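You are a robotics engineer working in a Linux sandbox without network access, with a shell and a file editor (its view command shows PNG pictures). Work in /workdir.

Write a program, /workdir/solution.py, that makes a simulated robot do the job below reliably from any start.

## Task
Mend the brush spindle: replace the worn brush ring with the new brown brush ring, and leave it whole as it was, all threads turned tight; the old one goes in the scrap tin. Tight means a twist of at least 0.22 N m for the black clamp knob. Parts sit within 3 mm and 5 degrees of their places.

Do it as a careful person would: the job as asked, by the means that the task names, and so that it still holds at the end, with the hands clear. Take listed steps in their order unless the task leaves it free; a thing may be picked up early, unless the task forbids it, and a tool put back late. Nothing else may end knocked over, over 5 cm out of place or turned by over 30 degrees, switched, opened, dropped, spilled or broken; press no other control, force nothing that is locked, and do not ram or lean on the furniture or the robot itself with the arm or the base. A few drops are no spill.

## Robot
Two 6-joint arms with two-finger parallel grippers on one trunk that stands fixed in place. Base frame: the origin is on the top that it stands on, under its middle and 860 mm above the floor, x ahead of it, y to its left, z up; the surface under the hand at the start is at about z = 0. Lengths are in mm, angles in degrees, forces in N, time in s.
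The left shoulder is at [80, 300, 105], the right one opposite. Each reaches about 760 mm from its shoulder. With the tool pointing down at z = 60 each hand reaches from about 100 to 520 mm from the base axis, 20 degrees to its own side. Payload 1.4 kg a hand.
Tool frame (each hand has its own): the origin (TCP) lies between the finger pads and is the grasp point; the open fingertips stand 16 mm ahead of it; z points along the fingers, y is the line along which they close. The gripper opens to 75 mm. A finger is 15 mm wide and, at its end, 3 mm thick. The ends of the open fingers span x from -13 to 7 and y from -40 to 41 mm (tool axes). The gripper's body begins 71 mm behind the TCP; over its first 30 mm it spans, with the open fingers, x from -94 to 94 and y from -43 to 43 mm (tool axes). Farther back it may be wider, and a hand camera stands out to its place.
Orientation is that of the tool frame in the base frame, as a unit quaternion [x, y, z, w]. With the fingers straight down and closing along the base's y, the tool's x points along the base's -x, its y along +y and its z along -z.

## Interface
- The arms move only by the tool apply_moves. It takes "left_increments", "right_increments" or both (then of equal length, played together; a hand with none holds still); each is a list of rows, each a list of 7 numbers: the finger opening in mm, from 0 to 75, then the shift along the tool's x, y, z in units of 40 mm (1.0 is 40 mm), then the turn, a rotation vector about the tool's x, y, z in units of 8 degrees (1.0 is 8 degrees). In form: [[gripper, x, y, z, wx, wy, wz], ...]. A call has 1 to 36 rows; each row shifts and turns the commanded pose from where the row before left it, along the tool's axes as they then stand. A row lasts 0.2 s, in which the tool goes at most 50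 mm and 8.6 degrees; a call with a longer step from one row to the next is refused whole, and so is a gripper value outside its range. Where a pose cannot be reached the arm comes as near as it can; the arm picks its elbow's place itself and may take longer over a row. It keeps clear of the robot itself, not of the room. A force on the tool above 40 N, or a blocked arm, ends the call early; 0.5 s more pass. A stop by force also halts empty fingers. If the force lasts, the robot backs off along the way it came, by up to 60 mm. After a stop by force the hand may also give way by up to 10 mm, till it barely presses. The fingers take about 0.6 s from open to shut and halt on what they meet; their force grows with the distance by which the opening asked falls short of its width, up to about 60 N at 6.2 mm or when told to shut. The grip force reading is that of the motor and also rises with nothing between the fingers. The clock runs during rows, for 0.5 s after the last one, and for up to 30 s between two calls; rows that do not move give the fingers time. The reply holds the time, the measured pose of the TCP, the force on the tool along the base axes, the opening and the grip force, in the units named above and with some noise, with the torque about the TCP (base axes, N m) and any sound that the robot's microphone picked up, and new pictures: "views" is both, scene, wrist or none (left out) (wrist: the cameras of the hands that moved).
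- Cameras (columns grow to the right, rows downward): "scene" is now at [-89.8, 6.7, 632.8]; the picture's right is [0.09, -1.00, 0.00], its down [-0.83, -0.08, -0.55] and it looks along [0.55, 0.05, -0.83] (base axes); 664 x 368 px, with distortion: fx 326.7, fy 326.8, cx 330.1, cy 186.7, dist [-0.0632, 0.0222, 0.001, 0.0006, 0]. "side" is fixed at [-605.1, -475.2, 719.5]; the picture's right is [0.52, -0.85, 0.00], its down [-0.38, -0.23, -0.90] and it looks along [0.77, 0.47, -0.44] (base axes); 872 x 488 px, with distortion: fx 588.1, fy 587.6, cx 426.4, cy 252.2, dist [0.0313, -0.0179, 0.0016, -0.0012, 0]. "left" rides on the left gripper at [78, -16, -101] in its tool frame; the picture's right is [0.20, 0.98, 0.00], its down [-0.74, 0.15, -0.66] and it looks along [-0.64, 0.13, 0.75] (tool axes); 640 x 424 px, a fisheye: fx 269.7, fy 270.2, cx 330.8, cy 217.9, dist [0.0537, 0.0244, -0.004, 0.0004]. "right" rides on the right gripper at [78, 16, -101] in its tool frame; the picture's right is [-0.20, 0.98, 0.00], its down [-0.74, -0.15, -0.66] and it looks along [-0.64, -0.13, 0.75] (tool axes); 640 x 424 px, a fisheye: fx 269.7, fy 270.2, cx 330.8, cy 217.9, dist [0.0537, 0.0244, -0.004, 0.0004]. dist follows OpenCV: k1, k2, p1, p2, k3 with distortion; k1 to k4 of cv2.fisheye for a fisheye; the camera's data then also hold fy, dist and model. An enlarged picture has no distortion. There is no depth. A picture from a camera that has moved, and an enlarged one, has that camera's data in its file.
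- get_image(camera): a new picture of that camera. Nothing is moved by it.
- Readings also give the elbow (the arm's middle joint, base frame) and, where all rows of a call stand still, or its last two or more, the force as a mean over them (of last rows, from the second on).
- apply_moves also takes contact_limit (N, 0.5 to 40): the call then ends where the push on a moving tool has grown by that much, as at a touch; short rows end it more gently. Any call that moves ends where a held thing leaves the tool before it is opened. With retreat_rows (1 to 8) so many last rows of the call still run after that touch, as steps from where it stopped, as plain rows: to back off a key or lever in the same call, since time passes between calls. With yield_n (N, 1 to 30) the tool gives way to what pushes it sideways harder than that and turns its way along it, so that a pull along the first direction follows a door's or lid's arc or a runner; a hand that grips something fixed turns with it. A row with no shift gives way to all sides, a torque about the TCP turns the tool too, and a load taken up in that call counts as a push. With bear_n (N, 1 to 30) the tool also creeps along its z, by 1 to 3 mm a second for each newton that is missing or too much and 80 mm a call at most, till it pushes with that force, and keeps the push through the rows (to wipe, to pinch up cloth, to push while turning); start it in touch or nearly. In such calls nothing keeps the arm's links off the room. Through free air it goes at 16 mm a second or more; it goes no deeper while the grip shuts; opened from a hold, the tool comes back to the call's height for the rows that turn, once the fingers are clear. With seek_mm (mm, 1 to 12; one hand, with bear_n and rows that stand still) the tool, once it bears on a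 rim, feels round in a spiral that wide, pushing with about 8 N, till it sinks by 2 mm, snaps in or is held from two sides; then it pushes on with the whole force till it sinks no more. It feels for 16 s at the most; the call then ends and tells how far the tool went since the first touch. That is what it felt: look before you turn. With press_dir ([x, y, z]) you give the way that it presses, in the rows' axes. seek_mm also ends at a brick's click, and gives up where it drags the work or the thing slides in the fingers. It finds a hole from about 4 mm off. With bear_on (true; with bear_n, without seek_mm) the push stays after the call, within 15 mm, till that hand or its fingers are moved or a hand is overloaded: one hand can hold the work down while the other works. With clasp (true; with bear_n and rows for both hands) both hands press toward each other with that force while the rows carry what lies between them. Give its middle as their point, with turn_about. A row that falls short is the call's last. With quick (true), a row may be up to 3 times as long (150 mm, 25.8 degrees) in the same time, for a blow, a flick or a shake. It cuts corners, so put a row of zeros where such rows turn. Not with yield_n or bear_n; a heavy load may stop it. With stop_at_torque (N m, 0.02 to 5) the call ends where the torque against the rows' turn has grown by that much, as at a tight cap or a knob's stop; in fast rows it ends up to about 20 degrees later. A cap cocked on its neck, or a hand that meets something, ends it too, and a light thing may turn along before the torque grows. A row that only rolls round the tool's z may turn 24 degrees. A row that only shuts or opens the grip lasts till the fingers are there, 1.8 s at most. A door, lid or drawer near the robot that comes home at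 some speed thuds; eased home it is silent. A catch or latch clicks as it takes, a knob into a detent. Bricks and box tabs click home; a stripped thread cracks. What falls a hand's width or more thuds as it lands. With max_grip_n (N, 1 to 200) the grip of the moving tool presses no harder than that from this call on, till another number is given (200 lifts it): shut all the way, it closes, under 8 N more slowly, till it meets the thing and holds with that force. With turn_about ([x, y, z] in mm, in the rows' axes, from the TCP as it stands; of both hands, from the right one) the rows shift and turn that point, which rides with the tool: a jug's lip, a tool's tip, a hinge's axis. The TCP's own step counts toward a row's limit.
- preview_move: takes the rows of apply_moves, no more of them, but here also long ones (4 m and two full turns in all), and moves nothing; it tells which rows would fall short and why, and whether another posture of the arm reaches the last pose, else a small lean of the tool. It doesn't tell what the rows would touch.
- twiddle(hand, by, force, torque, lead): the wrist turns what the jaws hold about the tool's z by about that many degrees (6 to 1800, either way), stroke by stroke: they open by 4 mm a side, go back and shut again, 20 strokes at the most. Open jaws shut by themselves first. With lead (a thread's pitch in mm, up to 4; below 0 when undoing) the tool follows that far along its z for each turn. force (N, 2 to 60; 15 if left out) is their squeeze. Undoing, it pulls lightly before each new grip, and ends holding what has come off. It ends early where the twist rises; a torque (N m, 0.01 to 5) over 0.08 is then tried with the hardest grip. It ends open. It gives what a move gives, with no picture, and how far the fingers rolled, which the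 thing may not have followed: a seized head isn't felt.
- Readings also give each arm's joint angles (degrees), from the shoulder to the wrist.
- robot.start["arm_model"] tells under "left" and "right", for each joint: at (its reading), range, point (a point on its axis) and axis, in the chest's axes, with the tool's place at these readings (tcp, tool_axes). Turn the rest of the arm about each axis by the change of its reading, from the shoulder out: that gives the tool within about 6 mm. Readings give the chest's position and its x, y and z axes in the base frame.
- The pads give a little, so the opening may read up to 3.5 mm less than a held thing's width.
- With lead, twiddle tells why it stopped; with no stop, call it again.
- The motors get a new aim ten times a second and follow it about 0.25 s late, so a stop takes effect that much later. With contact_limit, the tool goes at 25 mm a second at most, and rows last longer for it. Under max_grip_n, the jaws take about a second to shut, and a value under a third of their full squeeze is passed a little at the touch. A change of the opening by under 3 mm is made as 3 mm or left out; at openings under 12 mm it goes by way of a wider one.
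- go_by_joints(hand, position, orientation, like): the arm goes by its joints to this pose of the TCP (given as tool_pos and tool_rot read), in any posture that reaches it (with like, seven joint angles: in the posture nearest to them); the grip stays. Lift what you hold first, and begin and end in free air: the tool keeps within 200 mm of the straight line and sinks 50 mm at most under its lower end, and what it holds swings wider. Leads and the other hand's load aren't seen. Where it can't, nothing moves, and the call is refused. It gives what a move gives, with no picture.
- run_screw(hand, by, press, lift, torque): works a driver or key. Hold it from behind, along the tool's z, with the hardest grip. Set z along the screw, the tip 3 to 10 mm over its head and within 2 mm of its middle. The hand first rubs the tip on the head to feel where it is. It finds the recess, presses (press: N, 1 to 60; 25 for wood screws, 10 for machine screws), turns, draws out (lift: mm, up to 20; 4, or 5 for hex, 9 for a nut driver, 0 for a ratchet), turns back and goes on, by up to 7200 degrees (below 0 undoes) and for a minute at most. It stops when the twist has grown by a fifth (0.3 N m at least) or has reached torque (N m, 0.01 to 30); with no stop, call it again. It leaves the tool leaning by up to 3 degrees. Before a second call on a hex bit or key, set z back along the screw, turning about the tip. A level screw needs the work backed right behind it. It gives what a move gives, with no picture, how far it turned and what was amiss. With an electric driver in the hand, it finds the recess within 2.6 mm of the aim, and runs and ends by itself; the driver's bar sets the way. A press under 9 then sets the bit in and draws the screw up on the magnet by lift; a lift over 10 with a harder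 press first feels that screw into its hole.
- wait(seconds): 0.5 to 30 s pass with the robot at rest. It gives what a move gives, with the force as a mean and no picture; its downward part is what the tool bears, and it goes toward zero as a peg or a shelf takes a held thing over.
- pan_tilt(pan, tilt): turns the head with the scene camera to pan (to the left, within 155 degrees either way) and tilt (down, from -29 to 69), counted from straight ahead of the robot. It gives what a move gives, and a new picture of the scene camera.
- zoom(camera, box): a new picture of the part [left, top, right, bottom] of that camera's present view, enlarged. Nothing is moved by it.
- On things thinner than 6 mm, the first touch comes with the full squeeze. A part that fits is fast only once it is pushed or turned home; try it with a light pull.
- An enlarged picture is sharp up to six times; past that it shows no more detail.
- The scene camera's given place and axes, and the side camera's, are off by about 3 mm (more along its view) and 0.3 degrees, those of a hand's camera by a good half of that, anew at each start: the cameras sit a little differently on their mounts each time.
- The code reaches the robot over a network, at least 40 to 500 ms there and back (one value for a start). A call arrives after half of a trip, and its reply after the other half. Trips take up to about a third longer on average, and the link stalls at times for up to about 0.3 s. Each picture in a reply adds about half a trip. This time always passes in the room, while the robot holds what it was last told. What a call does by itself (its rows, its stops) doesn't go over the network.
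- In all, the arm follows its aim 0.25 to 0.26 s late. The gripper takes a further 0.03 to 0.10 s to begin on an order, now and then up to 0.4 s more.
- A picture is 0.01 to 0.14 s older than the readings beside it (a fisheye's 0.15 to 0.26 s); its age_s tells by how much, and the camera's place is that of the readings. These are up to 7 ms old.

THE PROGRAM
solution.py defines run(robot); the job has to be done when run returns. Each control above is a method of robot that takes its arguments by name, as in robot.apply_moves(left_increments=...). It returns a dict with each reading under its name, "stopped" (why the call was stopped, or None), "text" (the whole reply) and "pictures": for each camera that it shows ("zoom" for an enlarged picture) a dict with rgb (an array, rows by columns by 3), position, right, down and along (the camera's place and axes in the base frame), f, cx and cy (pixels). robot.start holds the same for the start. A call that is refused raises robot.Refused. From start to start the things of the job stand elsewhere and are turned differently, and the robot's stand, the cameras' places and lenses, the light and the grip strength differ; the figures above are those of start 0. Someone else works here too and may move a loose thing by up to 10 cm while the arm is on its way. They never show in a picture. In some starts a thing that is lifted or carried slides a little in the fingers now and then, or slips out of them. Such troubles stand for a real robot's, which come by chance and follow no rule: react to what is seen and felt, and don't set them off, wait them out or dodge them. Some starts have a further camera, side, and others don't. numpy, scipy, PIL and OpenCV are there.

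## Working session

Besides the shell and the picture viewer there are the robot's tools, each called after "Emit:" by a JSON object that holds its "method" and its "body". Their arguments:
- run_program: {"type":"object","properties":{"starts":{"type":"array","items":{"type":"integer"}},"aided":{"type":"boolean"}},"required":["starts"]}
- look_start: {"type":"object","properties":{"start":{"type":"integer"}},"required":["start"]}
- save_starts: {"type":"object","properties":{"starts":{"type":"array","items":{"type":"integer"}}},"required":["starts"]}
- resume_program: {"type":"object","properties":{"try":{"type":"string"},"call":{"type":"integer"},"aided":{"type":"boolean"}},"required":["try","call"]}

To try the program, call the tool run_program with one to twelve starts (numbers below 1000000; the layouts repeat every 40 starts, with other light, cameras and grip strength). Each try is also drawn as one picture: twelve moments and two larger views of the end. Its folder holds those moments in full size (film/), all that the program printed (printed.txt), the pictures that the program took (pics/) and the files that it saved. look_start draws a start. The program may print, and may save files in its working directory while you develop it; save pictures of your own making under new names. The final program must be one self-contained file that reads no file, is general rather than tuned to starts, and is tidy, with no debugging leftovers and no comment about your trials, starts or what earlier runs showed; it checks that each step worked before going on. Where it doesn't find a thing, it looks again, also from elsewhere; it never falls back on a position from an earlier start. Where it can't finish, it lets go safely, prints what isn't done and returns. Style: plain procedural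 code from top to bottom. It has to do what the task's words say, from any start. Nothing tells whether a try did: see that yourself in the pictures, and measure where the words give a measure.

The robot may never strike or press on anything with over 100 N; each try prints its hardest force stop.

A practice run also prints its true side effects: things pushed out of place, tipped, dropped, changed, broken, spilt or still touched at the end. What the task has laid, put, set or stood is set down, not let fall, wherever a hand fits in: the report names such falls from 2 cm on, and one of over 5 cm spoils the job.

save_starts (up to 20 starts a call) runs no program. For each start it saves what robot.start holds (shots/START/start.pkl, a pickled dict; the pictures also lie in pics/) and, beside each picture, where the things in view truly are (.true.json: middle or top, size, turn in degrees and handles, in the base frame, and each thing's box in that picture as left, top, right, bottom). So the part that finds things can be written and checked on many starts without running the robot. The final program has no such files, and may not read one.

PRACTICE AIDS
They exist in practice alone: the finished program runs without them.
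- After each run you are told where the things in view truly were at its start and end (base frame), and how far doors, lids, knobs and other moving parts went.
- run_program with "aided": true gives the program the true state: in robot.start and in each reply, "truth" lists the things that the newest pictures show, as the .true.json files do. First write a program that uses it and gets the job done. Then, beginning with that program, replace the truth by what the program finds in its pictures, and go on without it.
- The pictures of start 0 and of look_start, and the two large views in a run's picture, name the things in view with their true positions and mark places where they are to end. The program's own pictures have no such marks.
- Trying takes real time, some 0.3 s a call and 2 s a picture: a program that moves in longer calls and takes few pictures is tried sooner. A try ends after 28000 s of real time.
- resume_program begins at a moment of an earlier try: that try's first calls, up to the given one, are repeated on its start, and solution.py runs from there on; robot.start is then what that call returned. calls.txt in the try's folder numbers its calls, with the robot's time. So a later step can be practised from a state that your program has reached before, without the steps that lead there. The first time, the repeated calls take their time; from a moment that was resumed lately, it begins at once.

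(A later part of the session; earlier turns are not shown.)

```bash
cd /workdir; cat src/c_move.py src/d_bench.py
```

```text
# ---------------------------------------------------------------- moving and looking

def hand_pose(arm):
    """True pose of the tool at the last reading."""
    q, pos, rot = read_pose(arm["reply"], arm["hand"])
    view = {"q": q, "play": arm["play"], "read_pos": pos + rot @ arm["eye"], "read_rot": rot @ arm["eye_rot"]}
    place_view(arm, view)
    return view["tool_pos"], view["tool_rot"]


def reading_for(arm, pos, rot):
    """The pose that the arm reads when its tool truly has this one."""
    q, _ = solve_joints(arm, pos, rot)
    _, _, read_pos, read_rot = chain(arm, q)
    _, _, true_pos, true_rot = true_chain(arm, q, arm["play"])
    return read_pos + pos - true_pos, rot @ true_rot.T @ read_rot


def reachable(arm, pos, rot):
    return solve_joints(arm, pos, rot)[1] < 1.0


def play_rows(robot, arm, aims, step=30.0, still=1, **options):
    """Lead the commanded pose through these poses, in rows of at most `step` mm. A number among them is a new opening."""
    (pos, rot), rows = arm["aim"], []
    for aim in aims:
        if np.isscalar(aim):
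            rows += [[aim, 0, 0, 0, 0, 0, 0]] * (0 if aim == arm["grip"] else 2)
            arm["grip"] = aim
            continue
        next_pos, next_rot = aim
        spin = rot.T @ turn_between(rot, next_rot)
        count = int(np.ceil(max(np.linalg.norm(next_pos - pos) / step, np.linalg.norm(spin) / 8.4, 1e-6)))
        for _ in range(count):
            rows.append([arm["grip"], *(rot.T @ (next_pos - pos) / count / 40), *(spin / count / 8)])
            rot = rot @ turn(spin / count)
        pos = next_pos
    rows = np.array(rows + [[arm["grip"], 0, 0, 0, 0, 0, 0]] * still, float).tolist()
    arm["aim"] = pos, rot
    for first in range(0, len(rows), 36):
        arm["reply"] = robot.apply_moves(**{arm["hand"] + "_increments": rows[first:first + 36]}, **options)
        if arm["reply"]["stopped"]:
            DEBUG("  STOPPED", arm["reply"]["stopped"])
            arm["aim"] = read_pose(arm["reply"], arm["hand"])[1:]
            return False
    return True


def move(robot, arm, *poses, bound=False, **options):
    """Go through these true poses of the tool; gives the distance by which it misses the last one.

    A free hand starts from where it is read, which makes up for friction and sag. A hand that is
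    bound by a contact starts from where it was sent, so that no force builds up.
    """
    if not bound:
        arm["aim"] = read_pose(arm["reply"], arm["hand"])[1:]
    play_rows(robot, arm, [pose if np.isscalar(pose) else reading_for(arm, *pose) for pose in poses], **options)
    return np.linalg.norm(poses[-1][0] - hand_pose(arm)[0])


def nudge(robot, arm, shift, **options):
    pos, rot = arm["aim"]
    return play_rows(robot, arm, [(pos + shift, rot)], still=0, **options)


def steer(robot, arm, *poses, within=0.8):
    """Creep up to the last pose by way of the others; tells whether nothing held the hand back."""
    for number, pose in enumerate(poses + 2 * poses[-1:], 1):
        miss = move(robot, arm, pose, step=1.5 if number > 1 else 3, still=0)
        if miss > 7 or (number >= len(poses) and miss < within):
            break
    DEBUG("    steer", number, pose[0] - hand_pose(arm)[0])
    return miss < 3


def set_grip(robot, arm, width):
    play_rows(robot, arm, [width])


def snapshot(robot, arm):
    """A new picture of the hand camera; it also tells the present play of the joints."""
    view = new_view(arm, robot.get_image(camera=arm["hand"])["pictures"][arm["hand"]])
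    if arm["map"] is None:
        add_features(view)
    else:
        fix_on_map(arm, view)
    KEEP(view)
    return view


def close_up(robot, arm, shape, foot_point, margin):
    """An enlarged picture of the place of this shape, or the whole picture where that is out of view."""
    pos, rot = hand_pose(arm)
    whole = {"lens": arm["lens"], "pos": pos + rot @ arm["eye"], "rot": rot @ arm["eye_rot"]}
    ways = np.array([heading(azimuth) for azimuth in range(0, 360, 30)])
    rims = [(np.max(radius) + margin) * ways + height * UP for radius, foot, top, _ in shape for height in (foot, top)]
    pixels = project(whole, foot_point + np.vstack(rims))
    low, high = np.clip([pixels.min(0), pixels.max(0)], 0, arm["size"]).astype(int).tolist()
    if min(high[0] - low[0], high[1] - low[1]) < 20:
        return snapshot(robot, arm)
    view = new_view(arm, robot.zoom(camera=arm["hand"], box=low + high)["pictures"]["zoom"])
    KEEP(view)
    return view


def inspect(robot, arm, shapes, guess, reach=9.0, depth=3.0):
    """Fit an upright thing near the guess in a close-up: its foot point, how well it fits, and the picture."""
    view = close_up(robot, arm, shapes[0], guess, reach)
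    place, _, support = close_fit(view, shapes, [(guess, UP)], shift_grid(np.eye(3), (reach, reach, depth), 1.5), free((2, 2, depth / 2)), 4)
    DEBUG("    inspect", guess, "->", place, "support", support)
    return place, support, view


# ---------------------------------------------------------------- the parts

FIRST_SEAT, TIP, HIGH = 24.0, 159.0, 178.0
SURE = 0.3


def new_part(name, shapes, width, hold, tilt, hand):
    """The fingertips grip a part `hold` above its foot. The lower it sits, the more the hand must
    tilt to keep its body off the spindle's tip."""
    part = {"name": name, "shapes": shapes, "width": width, "hold": hold, "tilt": tilt, "hand": hand, "place": None,
            "height": max(top for _, _, top, _ in shapes[0]), "radius": max(np.max(radius) for radius, *_ in shapes[0])}
    part["in_hand"] = plain_grip(part)
    return part


def plain_grip(part):
    """Foot point and axis of a newly gripped part, in the tool's axes."""
    rot, lean = hand_axes(0, part["tilt"]), np.radians(part["tilt"])
    return np.array([8.5 * np.sin(lean), 0, -part["hold"] - 15.5 * np.cos(lean) - 6 * np.sin(lean)]) @ rot, UP @ rot


def hand_for(arm, part, point, swing=0.0):
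    """The pose of the hand that has the part upright with its foot at this point."""
    foot_point, axis = part["in_hand"]
    rot = hand_axes(azimuth_to(arm, point) + swing, part["tilt"])
    rot = righting(rot @ axis) @ rot
    return point - rot @ foot_point, rot


def load_point(arm):
    pos, rot = hand_pose(arm)
    return pos + rot @ arm["load"]["in_hand"][0]


def free_seat(bench):
    """The place of the next part on the spindle."""
    return bench["stand"] + (FIRST_SEAT + sum(part["height"] for part in bench["stack"])) * UP


def stack_shape(parts):
    shape, seat = list(SPINDLE), FIRST_SEAT
    for part in parts:
        outer = [(np.mean(radius), foot, top, edges if np.isscalar(radius) else "") for radius, foot, top, edges in part["shapes"][0]]
        shape, seat = shape + raised(outer, seat), seat + part["height"]
    return shape


def right_colour(view, part, place):
    """Tell the three rings apart by their rims; the other parts differ in shape."""
    if "ring" not in part["name"]:
        return True
    near_side = np.array([heading(angle) for angle in range(-70, 71, 2)]) @ facing(UP, view["pos"] - place).T
    rim, neck = (sample(view["rgb"], project(view, place + radius * near_side + height * UP)).mean(0)
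                 for radius, height in ((30, 15), (11, 31)))
    colour = "felt" if rim[1] > 0.65 * neck[1] else "brown" if rim[0] + 3 > 1.45 * (rim[1] + 3) else "black"
    DEBUG("    colour", rim, neck, colour)
    return colour in part["name"] or "worn" in part["name"]


# ---------------------------------------------------------------- finding things

# Reach from the arm's foot, swing towards the robot's middle, height, tilt, extra yaw and roll.
SURVEY = [(260, 5, 215, 25, 0, 0), (210, 30, 220, 22, 10, 25), (230, 60, 220, 22, -10, -25), (340, 68, 225, 25, -20, 10),
          (370, 42, 225, 28, 15, -45), (340, 15, 220, 28, 25, 45), (280, 40, 240, 42, 0, 0), (300, 25, 215, 20, -15, -15)]
LOOKOUTS = [(220, 30, 220, 20, 0, 0), (220, 62, 220, 20, 0, 0), (220, 0, 220, 20, 0, 0), (350, 55, 225, 25, 0, 0), (350, 20, 225, 25, 0, 0)]
REST = (240, 0, 215, 25, 0, 0)


def polar_pose(arm, reach, swing, height, tilt, yaw, roll):
    inward = -np.sign(arm["foot"][1])
    return arm["foot"] + reach * heading(inward * swing) + height * UP, hand_axes(inward * (swing + yaw), tilt, inward * roll)


def look_pose(arm, target, back, height, tilt, swing=0.0):
    """A pose `back` mm short of the target, as seen from the arm's foot but swung round the target."""
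    azimuth = azimuth_to(arm, target) + swing
    return (target - back * heading(azimuth)) * FLAT + height * UP, hand_axes(azimuth, tilt)


def look_from(robot, arm, pose):
    move(robot, arm, pose)
    return snapshot(robot, arm)


def search(robot, arm, name, shapes, centre, heights, accept=lambda view, place: True):
    """Look over the bench for a thing, from one place after another; gives its foot point."""
    poses = [look_pose(arm, centre, 60, 220, 24)] + [polar_pose(arm, *entry) for entry in LOOKOUTS]
    for pose in poses:
        whole = look_from(robot, arm, pose)
        for guess in likely_places([whole], shapes[::len(shapes) // 20 + 1], centre, 400, heights, 3.0)[:4]:
            place, support, view = inspect(robot, arm, shapes, guess, depth=4.5)
            if support > SURE and accept(view, place):
                return place
    raise RuntimeError(f"the {name} isn't to be found")


def find_fixture(robot, arm, name, shapes, place, depth):
    """Look down on a thing that stands on the bench, past the load, and search for it if it has been moved."""
    for _ in range(3):
        aside = 60 * heading(azimuth_to(arm, place) + 90 * np.sign(arm["foot"][1])) * (arm["load"] is not None)
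        look_from(robot, arm, look_pose(arm, place + aside, 45, 225, 24))
        seen, support, _ = inspect(robot, arm, shapes, place, depth=depth)
        if support > SURE:
            return seen * FLAT
        place = search(robot, arm, name, shapes, place, [0.0]) * FLAT
    raise RuntimeError(f"the {name} isn't seen clearly")


def find_stand(robot, arm, bench):
    bench["stand"] = find_fixture(robot, arm, "spindle", [stack_shape(bench["stack"])], bench["stand"], 0.01)


def find_tin(robot, arm, bench):
    if bench["tin"] is None:
        bench["tin"] = search(robot, arm, "scrap tin", TINS, (bench["stand"] + polar_pose(arm, *REST)[0]) / 2, [0.0]) * FLAT
    bench["tin"] = find_fixture(robot, arm, "scrap tin", TINS, bench["tin"], 3.0)
    return bench["tin"]


def survey(robot, arm, bench):
    """Calibrate the arm, find the stand, and set the arm's frame square to it."""
    for entry in SURVEY:
        arm["views"].append(look_from(robot, arm, polar_pose(arm, *entry)))
    for slack in (0.12, 0.02):
        calibrate(arm, slack)
    q, pos, rot = read_pose(robot.start, arm["hand"])
    rebase(arm, true_pose(arm, q, pos, rot, np.zeros(6))[0], pos)
    shape = stack_shape(bench["stack"])
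    for guess in likely_places(arm["views"], [shape], np.array([280.0, 0, 0]), 300, [-6.0, 0.0, 6.0], 4.0)[:3]:
        arm["views"].append(look_from(robot, arm, look_pose(arm, guess, 80, 215, 28)))
        stand, support, _ = inspect(robot, arm, [shape], guess, depth=6.0)
        if support > SURE / 2:
            break
    else:
        stand = search(robot, arm, "spindle stand", [shape], guess, [-6.0, 0.0, 6.0])
    close = []
    for back, height, tilt, swing in ((75, 190, 22, -30), (85, 120, 25, -15), (90, 100, 22, 20), (70, 160, 18, 35), (60, 205, 28, 0)):
        arm["views"].append(look_from(robot, arm, look_pose(arm, stand, back, height, tilt, swing)))
        close.append(close_up(robot, arm, shape, stand, 8))
    size = calibrate(arm, 0.008)
    for whole, view in zip(arm["views"][-len(close):], close):
        view["play"] = whole["play"]
        place_view(arm, view)
    leans = [(stand + 100 * (UP - axis), axis) for axis in unit(UP + shift_grid(np.eye(3)[:2], (0.015, 0.015), 0.015))]
    score, _, stand, axis = best_fit(close, [shape], leans, shift_grid(np.eye(3), (6, 6, 6), 1.5), 1.5)
    for _ in range(2):
        stand, axis, support = refine(close, shape, stand, free((3, 3, 3), (1, 1, 0)), axis)
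    DEBUG("survey", arm["hand"], stand, axis * 57.3, score, support, "offs", arm["offset"], arm["flex"], arm["mount"], len(size), np.median(size))
    if support < SURE:
        raise RuntimeError("the spindle isn't seen clearly")
    if bench["stand"] is None or np.linalg.norm(stand - bench["stand"]) > 25:
        bench["stand"] = stand * FLAT
    rebase(arm, stand, bench["stand"], axis)
    arm["views"] = []


# ---------------------------------------------------------------- room on the bench

# Balls (x, y, z, radius) that stand for the fingers, the gripper's body and the camera, in the tool's axes.
HAND_BALLS = np.array([(0, y, 8, 7) for y in (-30, 30)] + [(-12, y, -30, 18) for y in (-36, 0, 36)]
                      + [(x, y, -75, 22) for x in (-5, -40, -75) for y in (-40, 0, 40)]
                      + [(x, y, z, 12) for x, z in ((78, -92), (93, -108)) for y in (-30, 0, 30)], float)
CELL = 2.5


def obstacles(bench, but, place=None):
    """What stands about, as upright cylinders (x, y, radius, top), but for this part and what holds it at this place."""
    found = [(0, 0, 70, 700), (60, 300, 55, 120), (60, -300, 55, 120), (*bench["stand"][:2], 85, 14)]
    found += [(*bench[name][:2], radius, top) for name, radius, top in (("stand", 40, 170), ("tin", 80, 28))
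              if place is None or np.linalg.norm((place - bench[name]) * FLAT) > 45]
    found += [(*part["place"][:2], part["radius"] + 3, part["place"][2] + part["height"]) for part in bench["loose"] if part is not but]
    return np.array(found, float)


def room_for_hand(pose, things):
    """The smallest gap between the hand in this pose and the things."""
    balls = pose[0] + HAND_BALLS[:, :3] @ pose[1].T
    beside = np.linalg.norm(balls[:, None, :2] - things[:, :2], axis=2) - things[:, 2]
    return (np.maximum(beside, balls[:, None, 2] - things[:, 3]) - HAND_BALLS[:, 3:]).min()


def best_swing(arm, bench, part, place):
    """From which side the hand has room to grip the part at this place."""
    things = obstacles(bench, part, place)

    def merit(swing):
        poses = [hand_for(arm, part, point, swing) for point in (place, place * FLAT + HIGH * UP)]
        return min(room_for_hand(poses[0], things), 8) - 0.05 * abs(swing) - 100 * sum(not reachable(arm, *pose) for pose in poses)

    return max((0, -15, 15, -30, 30, -45, 45), key=merit)


def lane(arm, place):
    """Circles (x, y, radius) over which a well tilted hand and its camera hang when they work at this place."""
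    return [[*(place - back * heading(azimuth_to(arm, place)))[:2], 35] for back in (50, 100, 150)]


def unevenness(view, points, radius):
    """For each point of a grid on the bench, the strongest edge that the picture shows within radius of it."""
    pixels = project(view, points)
    seen = in_picture(view, pixels) & ~behind_hand(view, points.reshape(-1, 3), 4).reshape(points.shape[:2])
    image = cv2.GaussianBlur(np.log(sample(view["rgb"], pixels) + np.float32(20)), (0, 0), 0.8)
    edges = np.hypot(*np.gradient(image, axis=(0, 1))).max(2)
    disc = cv2.getStructuringElement(cv2.MORPH_ELLIPSE, (2 * int(radius / CELL) + 1,) * 2)
    return cv2.dilate(np.float32(np.where(seen, edges, 1)), disc)


def free_spots(views, arm, bench, part):
    """Flat, empty places near the stand and within easy reach at which the part can be set down, the best first."""
    points = np.stack(np.meshgrid(np.arange(60, 520, CELL), np.arange(-340, 300, CELL), [2.0], indexing="ij"), -1)[:, :, 0]
    radius = max(part["radius"] + 5, part["width"] / 2 + 18)
    rough = np.min([unevenness(view, points, radius) for view in views], axis=0)[::3, ::3].ravel()
    points, things = points[::3, ::3].reshape(-1, 3), obstacles(bench, part)
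    reach, distance = (np.linalg.norm(points - centre, axis=1) for centre in (arm["foot"], bench["stand"]))
    kept_free = np.array(bench["lanes"] + things[:, :3].tolist())
    gap = (np.linalg.norm(points[:, None, :2] - kept_free[:, :2], axis=2) - kept_free[:, 2]).min(1) - part["radius"]
    cost = 1000 * np.maximum(rough, 0.06) + 0.03 * np.abs(reach - 300) + 0.01 * distance + 0.1 * np.minimum(gap, 40)
    allowed = np.flatnonzero((rough < 0.5) & (gap > 12) & (reach > 200) & (reach < 470) & (distance < 320) & (points[:, 0] < 430))
    spots = []
    for index in allowed[np.argsort(cost[allowed])]:
        spot = points[index]
        if all(np.linalg.norm(spot - other) > 50 for other in spots) and room_for_hand(hand_for(arm, part, spot), things) > 5:
            spots.append(spot)
            DEBUG("    spot", spot, rough[index])
            if len(spots) == 3:
                break
    return spots
```

```bash
cd /workdir; cat src/e_job.py src/f_knob.py src/g_run.py
```

```text
# ---------------------------------------------------------------- picking up and setting down

TRIES = 4
GUARD = 15.0


def holding(arm):
    return arm["load"] is not None and -6 < opening(arm) - arm["load"]["width"] < 3


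def rise(robot, arm):
    """Go straight up until the fingers and what they hold are above the spindle."""
    pos, rot = hand_pose(arm)
    lowest = load_point(arm)[2] if arm["load"] else pos[2] - 17
    if lowest < HIGH - 4:
        high = pos + (HIGH - lowest) * UP, rot
        if move(robot, arm, high, bound=True, step=15) > 5:
            move(robot, arm, high, step=15)


def let_go(robot, arm):
    part, arm["load"] = arm["load"], None
    set_grip(robot, arm, part["width"] + 20)
    part["in_hand"] = plain_grip(part)


def fit_load(view, part):
    """Foot point and axis of the gripped part in the tool's axes, and how well that fits. It may have slid and swung."""
    pos, rot = view["tool_pos"], view["tool_rot"]
    foot_point, axis = pos + rot @ part["in_hand"][0], rot @ part["in_hand"][1]
    axes, pivot = facing(axis, rot[:, 0]), foot_point + (part["hold"] + 4) * axis
    leans = [turn(angle * rot[:, 1]) for angle in (0, -5, 5, -10, 10, -16, 16, -23, 23)]
    poses = [(pivot + lean @ (foot_point - pivot), lean @ axis) for lean in leans]
    shifts = shift_grid(axes.T, (7.5, 1.5, 7.5), 1.5)
    point, direction, support = close_fit({**view, "load": None}, part["shapes"], poses, shifts, free((2, 1, 2), (1, 3, 0), axes), 16)
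    DEBUG("    load", (point - foot_point) @ axes, "lean", np.degrees(np.cross(axis, direction)) @ axes, "support", support, "w", view["opening"])
    return (point - pos) @ rot, direction @ rot, support


def check_load(robot, arm):
    """See how the part lies in the fingers now; tells whether it is still there."""
    if holding(arm):
        part = arm["load"]
        foot_point, axis, support = fit_load(close_up(robot, arm, part["shapes"][0], load_point(arm), 9), part)
        if support > SURE:
            part["in_hand"] = foot_point, axis
    return holding(arm)


def above(part):
    """The lift at which the open fingers are clear of the part and of its neighbours on the bench."""
    return max(part["height"] + 12 - part["hold"], 42 - part["hold"]) * UP


def see_part(robot, arm, part, guess):
    """The place of the part if it is near the guess, or None."""
    place, support, view = inspect(robot, arm, part["shapes"], guess)
    return place if support > SURE and right_colour(view, part, place) else None


def grasp(robot, arm, part, guess, swing):
    """Come down on the part at about this place and grip it; tells whether that worked."""
    DEBUG("  grasp", part["name"], guess, swing)
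    move(robot, arm, part["width"] + 20, hand_for(arm, part, guess * FLAT + (HIGH - part["hold"]) * UP, swing))
    near = hand_for(arm, part, guess + above(part), swing)
    if near[0][2] < hand_pose(arm)[0][2] and move(robot, arm, near, step=12, contact_limit=GUARD) > 10:
        return False
    snapshot(robot, arm)
    place = see_part(robot, arm, part, guess)
    if place is None or not steer(robot, arm, *[hand_for(arm, part, place + lift * UP, swing) for lift in (10, 4, 0)]):
        return False
    pos, rot = hand_pose(arm)
    arm["load"], part["place"], part["in_hand"] = part, place, ((place - pos) @ rot * [1, 0, 1], UP @ rot)
    set_grip(robot, arm, 0)
    if not holding(arm):
        let_go(robot, arm)
    return arm["load"] is not None


def touch_down(robot, arm, lowest, give):
    """Lower the load in short steps until it has fallen `give` mm behind or is at the height `lowest`; gives its height."""
    start = height = load_point(arm)[2]
    sent = 0.0
    while height > lowest and sent - (start - height) < give and holding(arm) and nudge(robot, arm, -3 * UP):
        sent, height = sent + 3, load_point(arm)[2]
    behind = sent - (start - height)
    DEBUG("    touch", load_point(arm), "behind", behind, "F", arm["reply"][arm["hand"] + "_contact_force"])
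    return height, behind


def release(robot, arm, behind):
    """Ease the push, open the fingers, and see from a little higher where the part has come to stand."""
    part, place = arm["load"], load_point(arm)
    nudge(robot, arm, max(behind - 1.5, 0) * UP)
    let_go(robot, arm)
    pos, rot = hand_pose(arm)
    move(robot, arm, (pos + above(part), rot), step=12)
    snapshot(robot, arm)
    return see_part(robot, arm, part, place)


def set_down(robot, arm, bench, spots):
    """Stand the load on the first of these spots that proves free; gives its place, or None if it is lost."""
    part = arm["load"]
    for spot in spots:
        swing = best_swing(arm, bench, part, spot)
        DEBUG("  set down", part["name"], spot, swing)
        move(robot, arm, hand_for(arm, part, spot * FLAT + HIGH * UP, swing))
        clear = holding(arm) and move(robot, arm, hand_for(arm, part, spot * FLAT + 55 * UP, swing), step=20) < 10
        if not check_load(robot, arm):
            return None
        if clear and move(robot, arm, hand_for(arm, part, spot * FLAT + 13 * UP, swing), step=8, contact_limit=GUARD) < 7:
            height, behind = touch_down(robot, arm, -5, 3)
            if holding(arm) and height < 8:
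                return release(robot, arm, behind)
        if not holding(arm):
            return None
        rise(robot, arm)
    raise RuntimeError(f"there is no room to set the {part['name']} down")


def clear_hand(robot, arm):
    """Open fingers that have lost their load, and go up."""
    if arm["load"] and not holding(arm):
        DEBUG("  LOST", arm["load"]["name"])
        let_go(robot, arm)
    rise(robot, arm)


def locate(robot, arm, bench, part):
    """Find a part that isn't where it was thought to be: on the spindle, or anywhere on the bench."""
    for group in ("stack", "loose"):
        bench[group] = [other for other in bench[group] if other is not part]
    last_seen = part["place"]
    look_from(robot, arm, look_pose(arm, bench["stand"], 40, 225, 27))
    for lift in (0, 6) if "knob" in part["name"] else (0,):
        part["place"] = see_part(robot, arm, part, free_seat(bench) + lift * UP)
        if part["place"] is not None:
            bench["stack"].append(part)
            return

    def accept(view, place):
        taken = any(np.linalg.norm(place - other["place"]) < 8 for other in bench["loose"] if other["shapes"][0] is part["shapes"][0])
        return right_colour(view, part, place) and not (taken and "spacer" in part["name"])

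    part["place"] = search(robot, arm, part["name"], part["shapes"], last_seen, [2.0], accept)
    bench["loose"].append(part)


def on_spindle(bench, part):
    return any(other is part for other in bench["stack"])


def pick_up(robot, arm, bench, part):
    """Take the part from the spindle or the bench and lift it high; tells whether it is in the hand."""
    if on_spindle(bench, part):
        find_stand(robot, arm, bench)
        part["place"] = free_seat(bench) - part["height"] * UP
    if not grasp(robot, arm, part, part["place"], best_swing(arm, bench, part, part["place"])):
        return False
    if on_spindle(bench, part):
        bench["stack"].pop()
        return draw_off(robot, arm, bench)
    bench["loose"] = [other for other in bench["loose"] if other is not part]
    rise(robot, arm)
    return holding(arm)


def draw_off(robot, arm, bench):
    """Slide the gripped part up and off the spindle."""
    pos, rot = hand_pose(arm)
    high = pos + (HIGH - load_point(arm)[2]) * UP, rot
    miss = move(robot, arm, high, bound=True, step=6, contact_limit=GUARD)
    DEBUG("    drawn", miss, "F", arm["reply"][arm["hand"] + "_contact_force"])
    if miss > 8 and holding(arm) and load_point(arm)[2] < TIP + 3:
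        release(robot, arm, touch_down(robot, arm, free_seat(bench)[2] - 3, 4)[1])
    return holding(arm)


# ---------------------------------------------------------------- onto the spindle

PROBES = [np.zeros(3)] * 2 + [1.8 * heading(azimuth) for azimuth in (0, 180, 90, 270)] + [3 * heading(azimuth) for azimuth in (45, 225, 135, 315)]


def hover(robot, arm, bench, swing, offset):
    """Bring the load's bore right over the spindle's tip; tells whether the load is still held."""
    part = arm["load"]
    move(robot, arm, hand_for(arm, part, bench["stand"] + HIGH * UP, swing), step=15)
    snapshot(robot, arm)
    if not check_load(robot, arm):
        return False
    view = close_up(robot, arm, stack_shape(bench["stack"]), bench["stand"], 6)
    across = facing(UP, view["pos"] - bench["stand"])
    shape = stack_shape(bench["stack"])
    _, _, stand, _ = best_fit([view], [shape], [(bench["stand"], UP)], shift_grid(across.T[1:2], [3], 0.5), 1.0)
    stand, _, support = refine([view], shape, stand, free((0.1, 2, 0), axes=across))
    DEBUG("    hover", (stand - bench["stand"]) @ across, support)
    if support > SURE:
        bench["stand"] = stand
    steer(robot, arm, *[hand_for(arm, part, bench["stand"] + offset + (TIP + lift) * UP, swing) for lift in (12, 7, 3)], within=0.6)
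    return holding(arm)


def slide_on(robot, arm, bench):
    """Lower the load over the spindle down to its seat and leave it there; gives its place, or None."""
    part = arm["load"]
    for number, offset in enumerate(PROBES):
        if number % 3 == 0:
            find_stand(robot, arm, bench)
        swing, seat = best_swing(arm, bench, part, free_seat(bench)), free_seat(bench)[2]
        if not hover(robot, arm, bench, swing, offset):
            return None
        height, behind = touch_down(robot, arm, 143, 7)
        if height <= 143:
            if height > seat + 9:
                nudge(robot, arm, (seat + 7 - height) * UP, step=6, contact_limit=GUARD)
            height, behind = touch_down(robot, arm, seat - 6, 4)
        if not holding(arm):
            return None
        if height < seat + 2.5:
            return release(robot, arm, behind)
        if not draw_off(robot, arm, bench):
            return None
    raise RuntimeError(f"the {part['name']} doesn't go on the spindle")


def put_on(robot, arm, bench, part):
    for _ in range(TRIES):
        place = slide_on(robot, arm, bench) if pick_up(robot, arm, bench, part) else None
        clear_hand(robot, arm)
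        if place is not None:
            bench["stack"].append(part)
        else:
            locate(robot, arm, bench, part)
        if on_spindle(bench, part):
            return
    raise RuntimeError(f"the {part['name']} can't be put on the spindle")


def find_spots(robot, arm, bench, part):
    views = []
    for entry in LOOKOUTS:
        views.append(look_from(robot, arm, polar_pose(arm, *entry)))
        spots = free_spots(views, arm, bench, part) if len(views) > 1 else []
        if spots:
            return spots
    raise RuntimeError(f"there is no room for the {part['name']}")


def put_aside(robot, arm, bench, part, take=pick_up):
    for _ in range(TRIES):
        spots = find_spots(robot, arm, bench, part)
        place = set_down(robot, arm, bench, spots) if take(robot, arm, bench, part) else None
        clear_hand(robot, arm)
        if place is not None:
            part["place"] = place
            bench["loose"].append(part)
            return
        locate(robot, arm, bench, part)
    raise RuntimeError(f"the {part['name']} can't be taken off")


def scrap(robot, arm, bench, part):
    for _ in range(TRIES):
        find_tin(robot, arm, bench)
        if not on_spindle(bench, part) and np.linalg.norm(part["place"] - bench["tin"]) < 30:
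            return
        place = set_down(robot, arm, bench, [find_tin(robot, arm, bench)]) if pick_up(robot, arm, bench, part) else None
        clear_hand(robot, arm)
        if place is not None:
            part["place"] = place
            bench["loose"].append(part)
        else:
            locate(robot, arm, bench, part)
    raise RuntimeError(f"the {part['name']} can't be put in the tin")


# ---------------------------------------------------------------- the knob

PITCH, STROKE = 1.25, 56.0
TWIST = 0.33


def sweep(arm, knob, start, end, pitch=0.0):
    """Poses that take the hand round the knob from one swing to the other, following this pitch."""
    swings = np.linspace(start, end, 2 + int(abs(end - start) / 8.01))[1:]
    return [hand_for(arm, knob, knob["place"] + pitch * (swing - start) / 360 * UP, swing) for swing in swings]


def swing_of(arm, place):
    across = hand_pose(arm)[1][:, 1]
    return np.degrees(np.arctan2(-across[0], across[1])) - azimuth_to(arm, place)


def turn_knob(robot, arm, knob, end, **options):
    """Turn the gripped knob to this swing; tells whether it went all the way."""
    start = swing_of(arm, knob["place"])
    move(robot, arm, 0, *sweep(arm, knob, start, end, PITCH), bound=True, still=0, **options)
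    turned = swing_of(arm, knob["place"]) - start
    knob["place"] = knob["place"] + PITCH * turned / 360 * UP
    DEBUG("    stroke", turned, knob["place"][2], "off", load_point(arm) - knob["place"], "w", opening(arm), "F", arm["reply"][arm["hand"] + "_contact_force"], "M", arm["reply"][arm["hand"] + "_moment"][2])
    return not arm["reply"]["stopped"]


def regrip(robot, arm, knob, swing):
    """Open, go back round the knob to this swing, and grip it again."""
    way = sweep(arm, knob, swing_of(arm, knob["place"]), swing)
    play_rows(robot, arm, [knob["width"] + 12, *[reading_for(arm, *pose) for pose in way], 0], still=0)
    return holding(arm)


def comes_off(robot, arm):
    """Pull lightly; tells whether the load follows."""
    before = load_point(arm)[2]
    nudge(robot, arm, 6 * UP)
    followed = load_point(arm)[2] - before > 3
    DEBUG("    pull", load_point(arm)[2] - before)
    if not followed:
        nudge(robot, arm, -6 * UP)
    return followed


def grasp_knob(robot, arm, bench, knob):
    """Find the knob on the spindle anew and grip it from the middle of the stroke."""
    for _ in range(TRIES):
        find_stand(robot, arm, bench)
        knob["place"] = bench["stand"] + knob["place"][2] * UP
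        if grasp(robot, arm, knob, knob["place"], 0):
            knob["place"], knob["in_hand"] = bench["stand"] + knob["place"][2] * UP, plain_grip(knob)
            return True
        rise(robot, arm)
    return False


def leave_knob(robot, arm):
    let_go(robot, arm)
    rise(robot, arm)


def unscrew(robot, arm, bench, knob):
    """Turn the knob off the spindle and lift it high; tells whether it is in the hand."""
    if not on_spindle(bench, knob):
        return pick_up(robot, arm, bench, knob)
    for _ in range(8):
        if not grasp_knob(robot, arm, bench, knob):
            return False
        for stroke in range(6):
            if stroke and not regrip(robot, arm, knob, -STROKE):
                break
            went = turn_knob(robot, arm, knob, STROKE)
            if holding(arm) and knob["place"][2] > TIP - 5.5 and comes_off(robot, arm):
                bench["stack"].pop()
                rise(robot, arm)
                return holding(arm)
            if not went:
                break
        leave_knob(robot, arm)
    raise RuntimeError("the clamp knob doesn't come off")


def start_thread(robot, arm, bench):
    """Set the held knob on the spindle's tip and turn it until the thread has it; tells whether that worked."""
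    knob = arm["load"]
    for number, offset in enumerate(PROBES):
        if number % 3 == 0:
            find_stand(robot, arm, bench)
        if not hover(robot, arm, bench, STROKE, 0.7 * offset):
            return False
        height, behind = touch_down(robot, arm, TIP - 8, 3)
        knob["place"] = bench["stand"] + 0.7 * offset + (height - behind) * UP
        turn_knob(robot, arm, knob, -STROKE, stop_at_torque=TWIST / 2)
        nudge(robot, arm, behind * UP)
        if holding(arm) and not comes_off(robot, arm):
            knob["place"] = load_point(arm)
            return True
        rise(robot, arm)
        if not holding(arm):
            return False
    raise RuntimeError("the clamp knob doesn't take the thread")


def run_down(robot, arm, bench, knob):
    """Turn the knob down its thread until the twist stops two strokes in a row; tells whether it is seated then."""
    stops = 0
    for _ in range(10):
        if not grasp_knob(robot, arm, bench, knob):
            return False
        for stroke in range(6):
            if stroke and not regrip(robot, arm, knob, STROKE):
                break
            stops = 0 if turn_knob(robot, arm, knob, -STROKE, stop_at_torque=TWIST) else stops + 1
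            if stops:
                break
        leave_knob(robot, arm)
        if stops == 2:
            return knob["place"][2] + knob["height"] < free_seat(bench)[2] + 2.5
    return False


def screw_on(robot, arm, bench, knob):
    for _ in range(TRIES):
        if unscrew(robot, arm, bench, knob) and start_thread(robot, arm, bench):
            bench["stack"].append(knob)
            leave_knob(robot, arm)
            if run_down(robot, arm, bench, knob):
                return
        clear_hand(robot, arm)
        locate(robot, arm, bench, knob)
    raise RuntimeError("the clamp knob can't be screwed tight")


# ---------------------------------------------------------------- the job

def take_turn(robot, arms, hand):
    """Send the other arm out of the way; gives the arm that is to work."""
    for arm in arms.values():
        rest = polar_pose(arm, *REST)
        if arm["hand"] != hand and arm["map"] and np.linalg.norm(hand_pose(arm)[0] - rest[0]) > 20:
            rise(robot, arm)
            move(robot, arm, rest)
    return arms[hand]


def mend(robot, arms, undone):
    worn, new = new_part("worn ring", [BRUSH], 32, 22, 50, "left"), new_part("brown ring", [BRUSH], 32, 22, 50, "right")
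    between = [new_part("lower spacer", [SPACER], 26, 3, 44, "right"), new_part("black ring", [BRUSH], 32, 22, 33, "right"),
               new_part("upper spacer", [SPACER], 26, 3, 30, "right"), new_part("felt ring", [FELT], 32, 22, 30, "right"),
               new_part("washer", [WASHER], 36, 2, 25, "left")]
    knob = new_part("clamp knob", KNOBS, 36, 4, 12, "left")
    bench = {"stand": None, "tin": None, "stack": [worn, *between, knob], "loose": [new], "lanes": []}

    arm = take_turn(robot, arms, "right")
    survey(robot, arm, bench)
    new["place"] = search(robot, arm, new["name"], new["shapes"], (bench["stand"] + polar_pose(arm, *REST)[0]) / 2, [2.0],
                          lambda view, place: right_colour(view, new, place))
    arm = take_turn(robot, arms, "left")
    survey(robot, arm, bench)
    find_tin(robot, arm, bench)
    bench["lanes"] = lane(arms["right"], new["place"]) + lane(arms["right"], bench["stand"]) + lane(arm, bench["tin"])
    STAGE("found", arms, bench, [worn, new, between, knob])

    knob["place"] = free_seat(bench) - knob["height"] * UP
    put_aside(robot, arm, bench, knob, unscrew)
    for part in reversed(between):
        STAGE("off " + part["name"], arms, bench, [worn, new, between, knob])
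        put_aside(robot, take_turn(robot, arms, part["hand"]), bench, part)
    STAGE("scrap", arms, bench, [worn, new, between, knob])
    scrap(robot, take_turn(robot, arms, worn["hand"]), bench, worn)
    undone.pop(0)

    for part in [new, *between]:
        STAGE("on " + part["name"], arms, bench, [worn, new, between, knob])
        put_on(robot, take_turn(robot, arms, part["hand"]), bench, part)
    undone.pop(0)

    STAGE("knob", arms, bench, [worn, new, between, knob])
    arm = take_turn(robot, arms, knob["hand"])
    screw_on(robot, arm, bench, knob)
    STAGE("done", arms, bench, [worn, new, between, knob])
    undone.pop(0)


def run(robot):
    arms = {hand: new_arm(robot.start, hand) for hand in ("left", "right")}
    undone = ["worn ring in the scrap tin", "brown ring and the other parts on the spindle", "clamp knob tight"]
    try:
        mend(robot, arms, undone)
    except (RuntimeError, robot.Refused) as trouble:
        print(f"Stopped: {trouble}. Not done: {'; '.join(undone)}.")
    take_turn(robot, arms, "right")
```

```bash
cd /workdir; cat dev/harness.py dev/dbg.py dev/build.sh dev/ed.py dev/draw.py dev/sum.sh dev/t_load.py dev/t_spots.py dev/e4.py; ls runs/013_start8 | head -50
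```

```text
# ---- development harness
import builtins, pickle, time, traceback, os
np.set_printoptions(precision=2, suppress=True, linewidth=220)
_T0 = time.time()
_log = open('log.txt', 'w')
_T = {'clock': 0, 'n': 0, 'truth': {}}
def print(*a):
    builtins.print('[%d %.0fs]' % (_T['n'], _T['clock']), *[round(float(x), 2) if isinstance(x, (float, np.floating)) else x for x in a], file=_log); _log.flush()
def strip(o):
    if isinstance(o, dict): return {k: strip(v) for k, v in o.items() if not isinstance(k, tuple)}
    if isinstance(o, list): return [strip(v) for v in o]
    if isinstance(o, tuple): return tuple(strip(v) for v in o)
    return o
def save(name, o): pickle.dump(strip(o), open(name + '.pkl', 'wb'))
class Spy:
    def __init__(s, r): s.r = r; s.start = r.start; s.Refused = r.Refused; s.f = open('trace.txt', 'w')
    def __getattr__(s, name):
        def call(**kw):
            _T['n'] += 1
            t0 = time.time(); r = getattr(s.r, name)(**kw); wall = time.time() - t0; _T['wall'] = _T.get('wall', {}); _T['wall'][name] = _T['wall'].get(name, 0) + wall
            _T['clock'] = r.get('clock', _T['clock'])
            for t in r.get('truth') or []:
                if 'centre' in t: _T['truth'][t['name'], t['centre'][2] if 'spacer' in t['name'] else 0] = (t['centre'], t.get('yaw'), t.get('tilt'), _T['n'])
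            h = kw.get('hand') or ('left' if 'left_increments' in kw else 'right')
            if h + '_tool_pos' in r:
                extra = [l for l in r['text'].split('\n') if not l.startswith(('left_', 'right_', 'chest', 'clock', 'head', 'left joints', 'right joints'))]
                builtins.print(_T['n'], name, h, {k: (v if 'incre' not in k else len(v)) for k, v in kw.items()}, 't', r['clock'], 'wall %.1f' % wall, r[h + '_tool_pos'], 'F', r[h + '_contact_force'], 'M', r[h + '_moment'], 'w', r[h + '_gripper_width'], r[h + '_grip_force'], 'q', r[h + '_joint angles'], extra, file=s.f); s.f.flush()
            _T['last'] = r
            return r
        return call
def truth(robot, cam, *names):
    r = robot.get_image(camera=cam)
    for t in r.get('truth') or []:
        if any(n in t['name'] for n in names): print('   TRUTH', t['name'], t.get('centre'), 'yaw', t.get('yaw'), 'tilt', t.get('tilt'))
    return r
_main = globals().get('run')
def run(robot):
    try: (globals().get('experiment') or _main)(Spy(robot))
    except Exception: print(traceback.format_exc()); raise
    finally: print('wall', {k: round(v) for k, v in _T['wall'].items()}, 'cpu', time.process_time(), 'rss', __import__('resource').getrusage(0).ru_maxrss // 1000)
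def load(path): return pickle.load(open('/workdir/runs/' + path + '.pkl', 'rb'))
def sidepic(robot, name, centre, half=60, cam='side'):
    c = robot.start0[cam] if hasattr(robot, 'start0') and False else robot.get_image(camera=cam)['pictures'][cam]
    loc = (np.array(centre) - c['position']) @ picture_axes(c); u = lens_pixels({k: c[k] for k in ('f', 'cx', 'cy')}, loc); r = half * c['f'] / loc[2]
    z = robot.zoom(camera=cam, box=[int(u[0] - 1.7 * r), int(u[1] - r), int(u[0] + 1.7 * r), int(u[1] + r)])
    cv2.imwrite(name + '.png', z['pictures']['zoom']['rgb'][..., ::-1])
    for t in z.get('truth') or []:
        if 'centre' in t and any(k in t['name'] for k in ('clamp', 'stand')): print('   TRUTH', name, t['name'], t['centre'], t.get('yaw'), t.get('tilt'))
def STAGE(name, arms, bench, parts):
    print('=== STAGE', name, 'real', round(time.time() - _T0))
    save('state_%04d' % _T['n'], (arms, bench, parts))
_K = {'n': 0}
def KEEP(view):
    _K['n'] += 1
    if view['lens'].get('model') != 'fisheye' or _K['n'] > 0:
        v = {k: x for k, x in view.items() if not isinstance(k, tuple) and k not in ('rgb', 'marks', 'pixels', 'rays')}
        v['jpg'] = cv2.imencode('.jpg', view['rgb'], [cv2.IMWRITE_JPEG_QUALITY, 97])[1]
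        v['truth'] = [(t['name'], t['centre'], t.get('yaw'), t.get('tilt')) for t in _T['last'].get('truth') or [] if 'centre' in t and any(k in t['name'] for k in ('ring', 'clamp', 'stand', 'spacer', 'tin'))]
        _K.setdefault('f', open('views.pkl', 'wb')) if 'f' not in _K else 0
        pickle.dump((_T['n'], v), _K['f']); _K['f'].flush()


def DEBUG(*a): print(*a)
def KEEP(view): pass
def STAGE(*a): pass
#!/bin/bash
# builds dev/S.py (library for offline tests) and solution.py (library + optional extra files)
cd /workdir; cat src/*.py dev/dbg.py > dev/S.py; cat dev/S.py "$@" > solution.py; python3 -m py_compile solution.py
def sub(path, old, new, count=1):
    path='/workdir/src/'+path
    s=open(path).read()
    if old not in s: print('MISSING', path, old[:60]); return
    open(path,'w').write(s.replace(old,new,count))
def put(path, name, text):
    """replace top-level function `name` by text"""
    import re
    path='/workdir/src/'+path
    s=open(path).read(); a=s.index('\ndef %s('%name)+1
    m=re.search(r'\n\n\n(?=\S)', s[a:]); b=a+m.start()+1 if m else len(s)
    open(path,'w').write(s[:a]+text.strip('\n')+'\n'+s[b:] if text.strip() else s[:a]+s[b+2:])
import numpy as np, cv2
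from PIL import Image
def overlay(S,view,items,scale=1,flip=True,crop=None):
    im=(255*(view['rgb']/255.)**0.8).astype(np.uint8)
    im=cv2.resize(im,None,fx=scale,fy=scale,interpolation=cv2.INTER_CUBIC)
    for it in items:
        shape,p=it[:2]; ax=it[2] if len(it)>2 else S.UP; col=it[3] if len(it)>3 else (0,255,0)
        pts,n=S.outline(view,shape,p,ax,spacing=2.5)
        for u in (S.project(view,pts)+.5)*scale-.5: cv2.circle(im,(int(round(u[0]*16)),int(round(u[1]*16))),12,col,-1,cv2.LINE_AA,4)
    return im[::-1,::-1] if flip else im
def sheet(ims,cols,path,w=None):
    if w: ims=[cv2.resize(np.ascontiguousarray(i),(w,int(i.shape[0]*w/i.shape[1])),interpolation=cv2.INTER_AREA) for i in ims]
    h=max(i.shape[0] for i in ims); w=max(i.shape[1] for i in ims)
    W=np.zeros((h*-(-len(ims)//cols),w*cols,3),np.uint8)
    for k,i in enumerate(ims): W[k//cols*h:k//cols*h+i.shape[0],k%cols*w:k%cols*w+i.shape[1]]=i
    Image.fromarray(W).save(path)
import pickle
def views(run):
    out={}
    with open('/workdir/runs/%s/views.pkl'%run,'rb') as f:
        while True:
            try: n,v=pickle.load(f)
            except EOFError: break
            out[n]=v
    return out
def dec(v):
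    v=dict(v); v['rgb']=cv2.imdecode(v['jpg'],1); return v
def tr(v,name): return [(t[1],t[2],t[3]) for t in v['truth'] if name in t[0]]
def plain(v): return (255*(dec(v)['rgb']/255.)**0.7).astype(np.uint8)[::-1,::-1]
#!/bin/bash
for d in /workdir/runs/$1_start*; do echo "--- ${d##*/}: $(grep STAGE $d/log.txt | tail -1 | cut -c1-60)"; grep -E "Stopped|STOPPED|LOST|Trace|Error|wall" $d/log.txt | grep -v "torque grew" | sed 's/; the commanded.*//' | cut -c1-170; done
import sys,re,time; sys.path[:0]=['/workdir/dev']
import draw, S; from S import *
np.set_printoptions(precision=1,suppress=True,linewidth=200)
S.DEBUG=lambda *a:None
P={'washer':(WASHER,36,2,25,'washer',4.5),'felt':(FELT,32,22,30,'felt',15.5),'upper':(SPACER,26,3,30,'spacer',6),'lower':(SPACER,26,3,44,'spacer',6),'black':(BRUSH,32,22,33,'black brush',15.5),'worn':(BRUSH,32,22,50,'worn',15.5),'brown':(BRUSH,32,22,50,'brown',15.5),'clamp':(None,36,4,12,'knob',10)}
rng=np.random.default_rng(0)
for run in sys.argv[1:]:
    V=draw.views(run); name=None; prev=''; seen={}
    for l in open('/workdir/runs/%s/log.txt'%run):
        m=re.search(r'(grasp|set down) (\w+)',l)
        if m: name=m[2]; prev=m[1]
        if ' load ' not in l: continue
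        if prev=='grasp': prev=''; continue
        seen[name]=seen.get(name,0)+1
        if seen[name]>3: continue
        n=int(l[1:].split()[0]); v=draw.dec(V[n]); sh,w,hold,tilt,key,mid=P[name]
        part=new_part(name,[sh] if sh else KNOBS,w,hold,tilt,'x'); base=plain_grip(part); out=[]; t0=time.time()
        for k in range(4):
            R=turn([0,rng.uniform(-12,12)*(k>0),0]); piv=base[0]+(hold+4)*base[1]
            part['in_hand']=(piv+R@(base[0]-piv)+rng.uniform(-4,4,3)*[1,0,1]*(k>0),R@base[1])
            f,a,s=fit_load(v,part); ax=facing(base[1],np.array([1.,0,0]))
            out.append('%s %5.1f %.2f'%((f-base[0])@ax,np.degrees(np.cross(base[1],a))@ax[:,1],s))
            if k==0: c=v['tool_pos']+v['tool_rot']@(f+mid*a); tl=np.degrees(np.arccos((v['tool_rot']@a)[2]))
        T=draw.tr(v,key); T=min(T,key=lambda t:np.linalg.norm(t[0]-c)) if T else None
        print(run[-1],n,name,' | '.join(out),'|| err',c-T[0] if T else None,'tilt %.0f/%s'%(tl,T and T[2]),'%.1fs'%((time.time()-t0)/4))
import sys,re,glob,pickle; sys.path[:0]=['/workdir/dev']
import draw, S; from S import *
np.set_printoptions(precision=2,suppress=True,linewidth=200)
ims=[]
for run in sys.argv[1:]:
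    V=draw.views(run); arms,bench,parts=pickle.load(open(sorted(glob.glob('/workdir/runs/%s/state_*.pkl'%run))[0],'rb'))
    worn,new,between,knob=parts; bench['loose']=[new]
    whole={h:[draw.dec(v) for n,v in V.items() if n<79 and v['lens'].get('model')=='fisheye' and (n<39)==(h=='right')] for h in arms}
    out=[]
    S.DEBUG=lambda *a: out.append('%.2f'%a[2])
    pts=np.stack(np.meshgrid(np.arange(520,60,-1.),np.arange(330,-340,-1.),[2.0],indexing='ij'),-1)[:,:,0]
    for h in arms:
        for v in whole[h]: v['play']=np.zeros(6); place_view(arms[h],v)
    r=whole['right'][1]; l=whole['left'][2]
    im=np.where((pts[...,1]<60)[...,None],sample(r['rgb'],project(r,pts)),sample(l['rgb'],project(l,pts))).copy()
    px=lambda p:(int(330-p[1]),int(520-p[0]))
    for c in bench['lanes']: cv2.circle(im,px(c),int(c[2]),(0,0,255),1)
    for part in [knob]+between[::-1]:
        arm=arms[part['hand']]; sp=free_spots(whole[part['hand']][1:3],arm,bench,part); out.append('|')
        if not sp: print('none',part['name']); continue
        part['place']=sp[0]; bench['loose'].append(part)
        cv2.circle(im,px(sp[0]),int(part['radius']),(0,255,0),2); cv2.putText(im,part['name'][:3],px(sp[0]),0,0.5,(255,0,0),2)
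    print(run,' '.join(out),[round(room_for_hand(hand_for(arms[p['hand']],p,p['place'],best_swing(arms[p['hand']],bench,p,p['place'])),obstacles(bench,p))) for p in bench['loose']]); ims.append(im)
draw.sheet(ims,2,'/workdir/view/a.png')
def experiment(robot):
    arms = load('009_start11/arms')
    S = np.array([295., 75, 0])
    for (h, a), axis in zip(sorted(arms.items()), ((0.005, 0.010, 1), (0.018, -0.009, 1))):
        a.update(level=np.eye(3), load=None, reply=robot.start, views=[], grip=0 if h == 'left' else 75)
        a['aim'] = read_pose(robot.start, h)[1:]
        rebase(a, S + 100 * UP, S + 100 * UP, unit(np.array(axis, float)))
    worn = new_part("worn ring", [BRUSH], 32, 22, 50, "left")
    between = [new_part("lower spacer", [SPACER], 26, 3, 44, "right"), new_part("black ring", [BRUSH], 32, 22, 33, "right"),
               new_part("upper spacer", [SPACER], 26, 3, 30, "right"), new_part("felt ring", [FELT], 32, 22, 30, "right"),
               new_part("washer", [WASHER], 36, 2, 25, "left")]
    knob = new_part("clamp knob", KNOBS, 36, 4, 12, "left")
    bench = {"stand": S, "tin": np.array([340, 225, 0.]), "stack": [worn, *between], "loose": [], "lanes": []}
    arm = arms['left']; arm['load'] = knob
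    global turn_knob
    plain = turn_knob
    def turn_knob(*a, **k):
        r = plain(*a, **k); truth(robot, 'left', 'clamp knob', 'stand'); return r
    truth(robot, 'left', 'clamp knob', 'stand'); print(load_point(arm))
    ok = start_thread(robot, arm, bench); print('started', ok)
    bench["stack"].append(knob); leave_knob(robot, arm)
    truth(robot, 'left', 'clamp knob', 'stand')
    tighten(robot, arm, bench, knob)
    truth(robot, 'left', 'clamp knob', 'stand')
calls.txt
film
film.png
log.txt
pics
printed.txt
solution.py
state_0078.pkl
state_0220.pkl
state_0251.pkl
state_0285.pkl
state_0316.pkl
state_0347.pkl
state_0379.pkl
state_0415.pkl
state_0462.pkl
trace.txt
views.pkl
```

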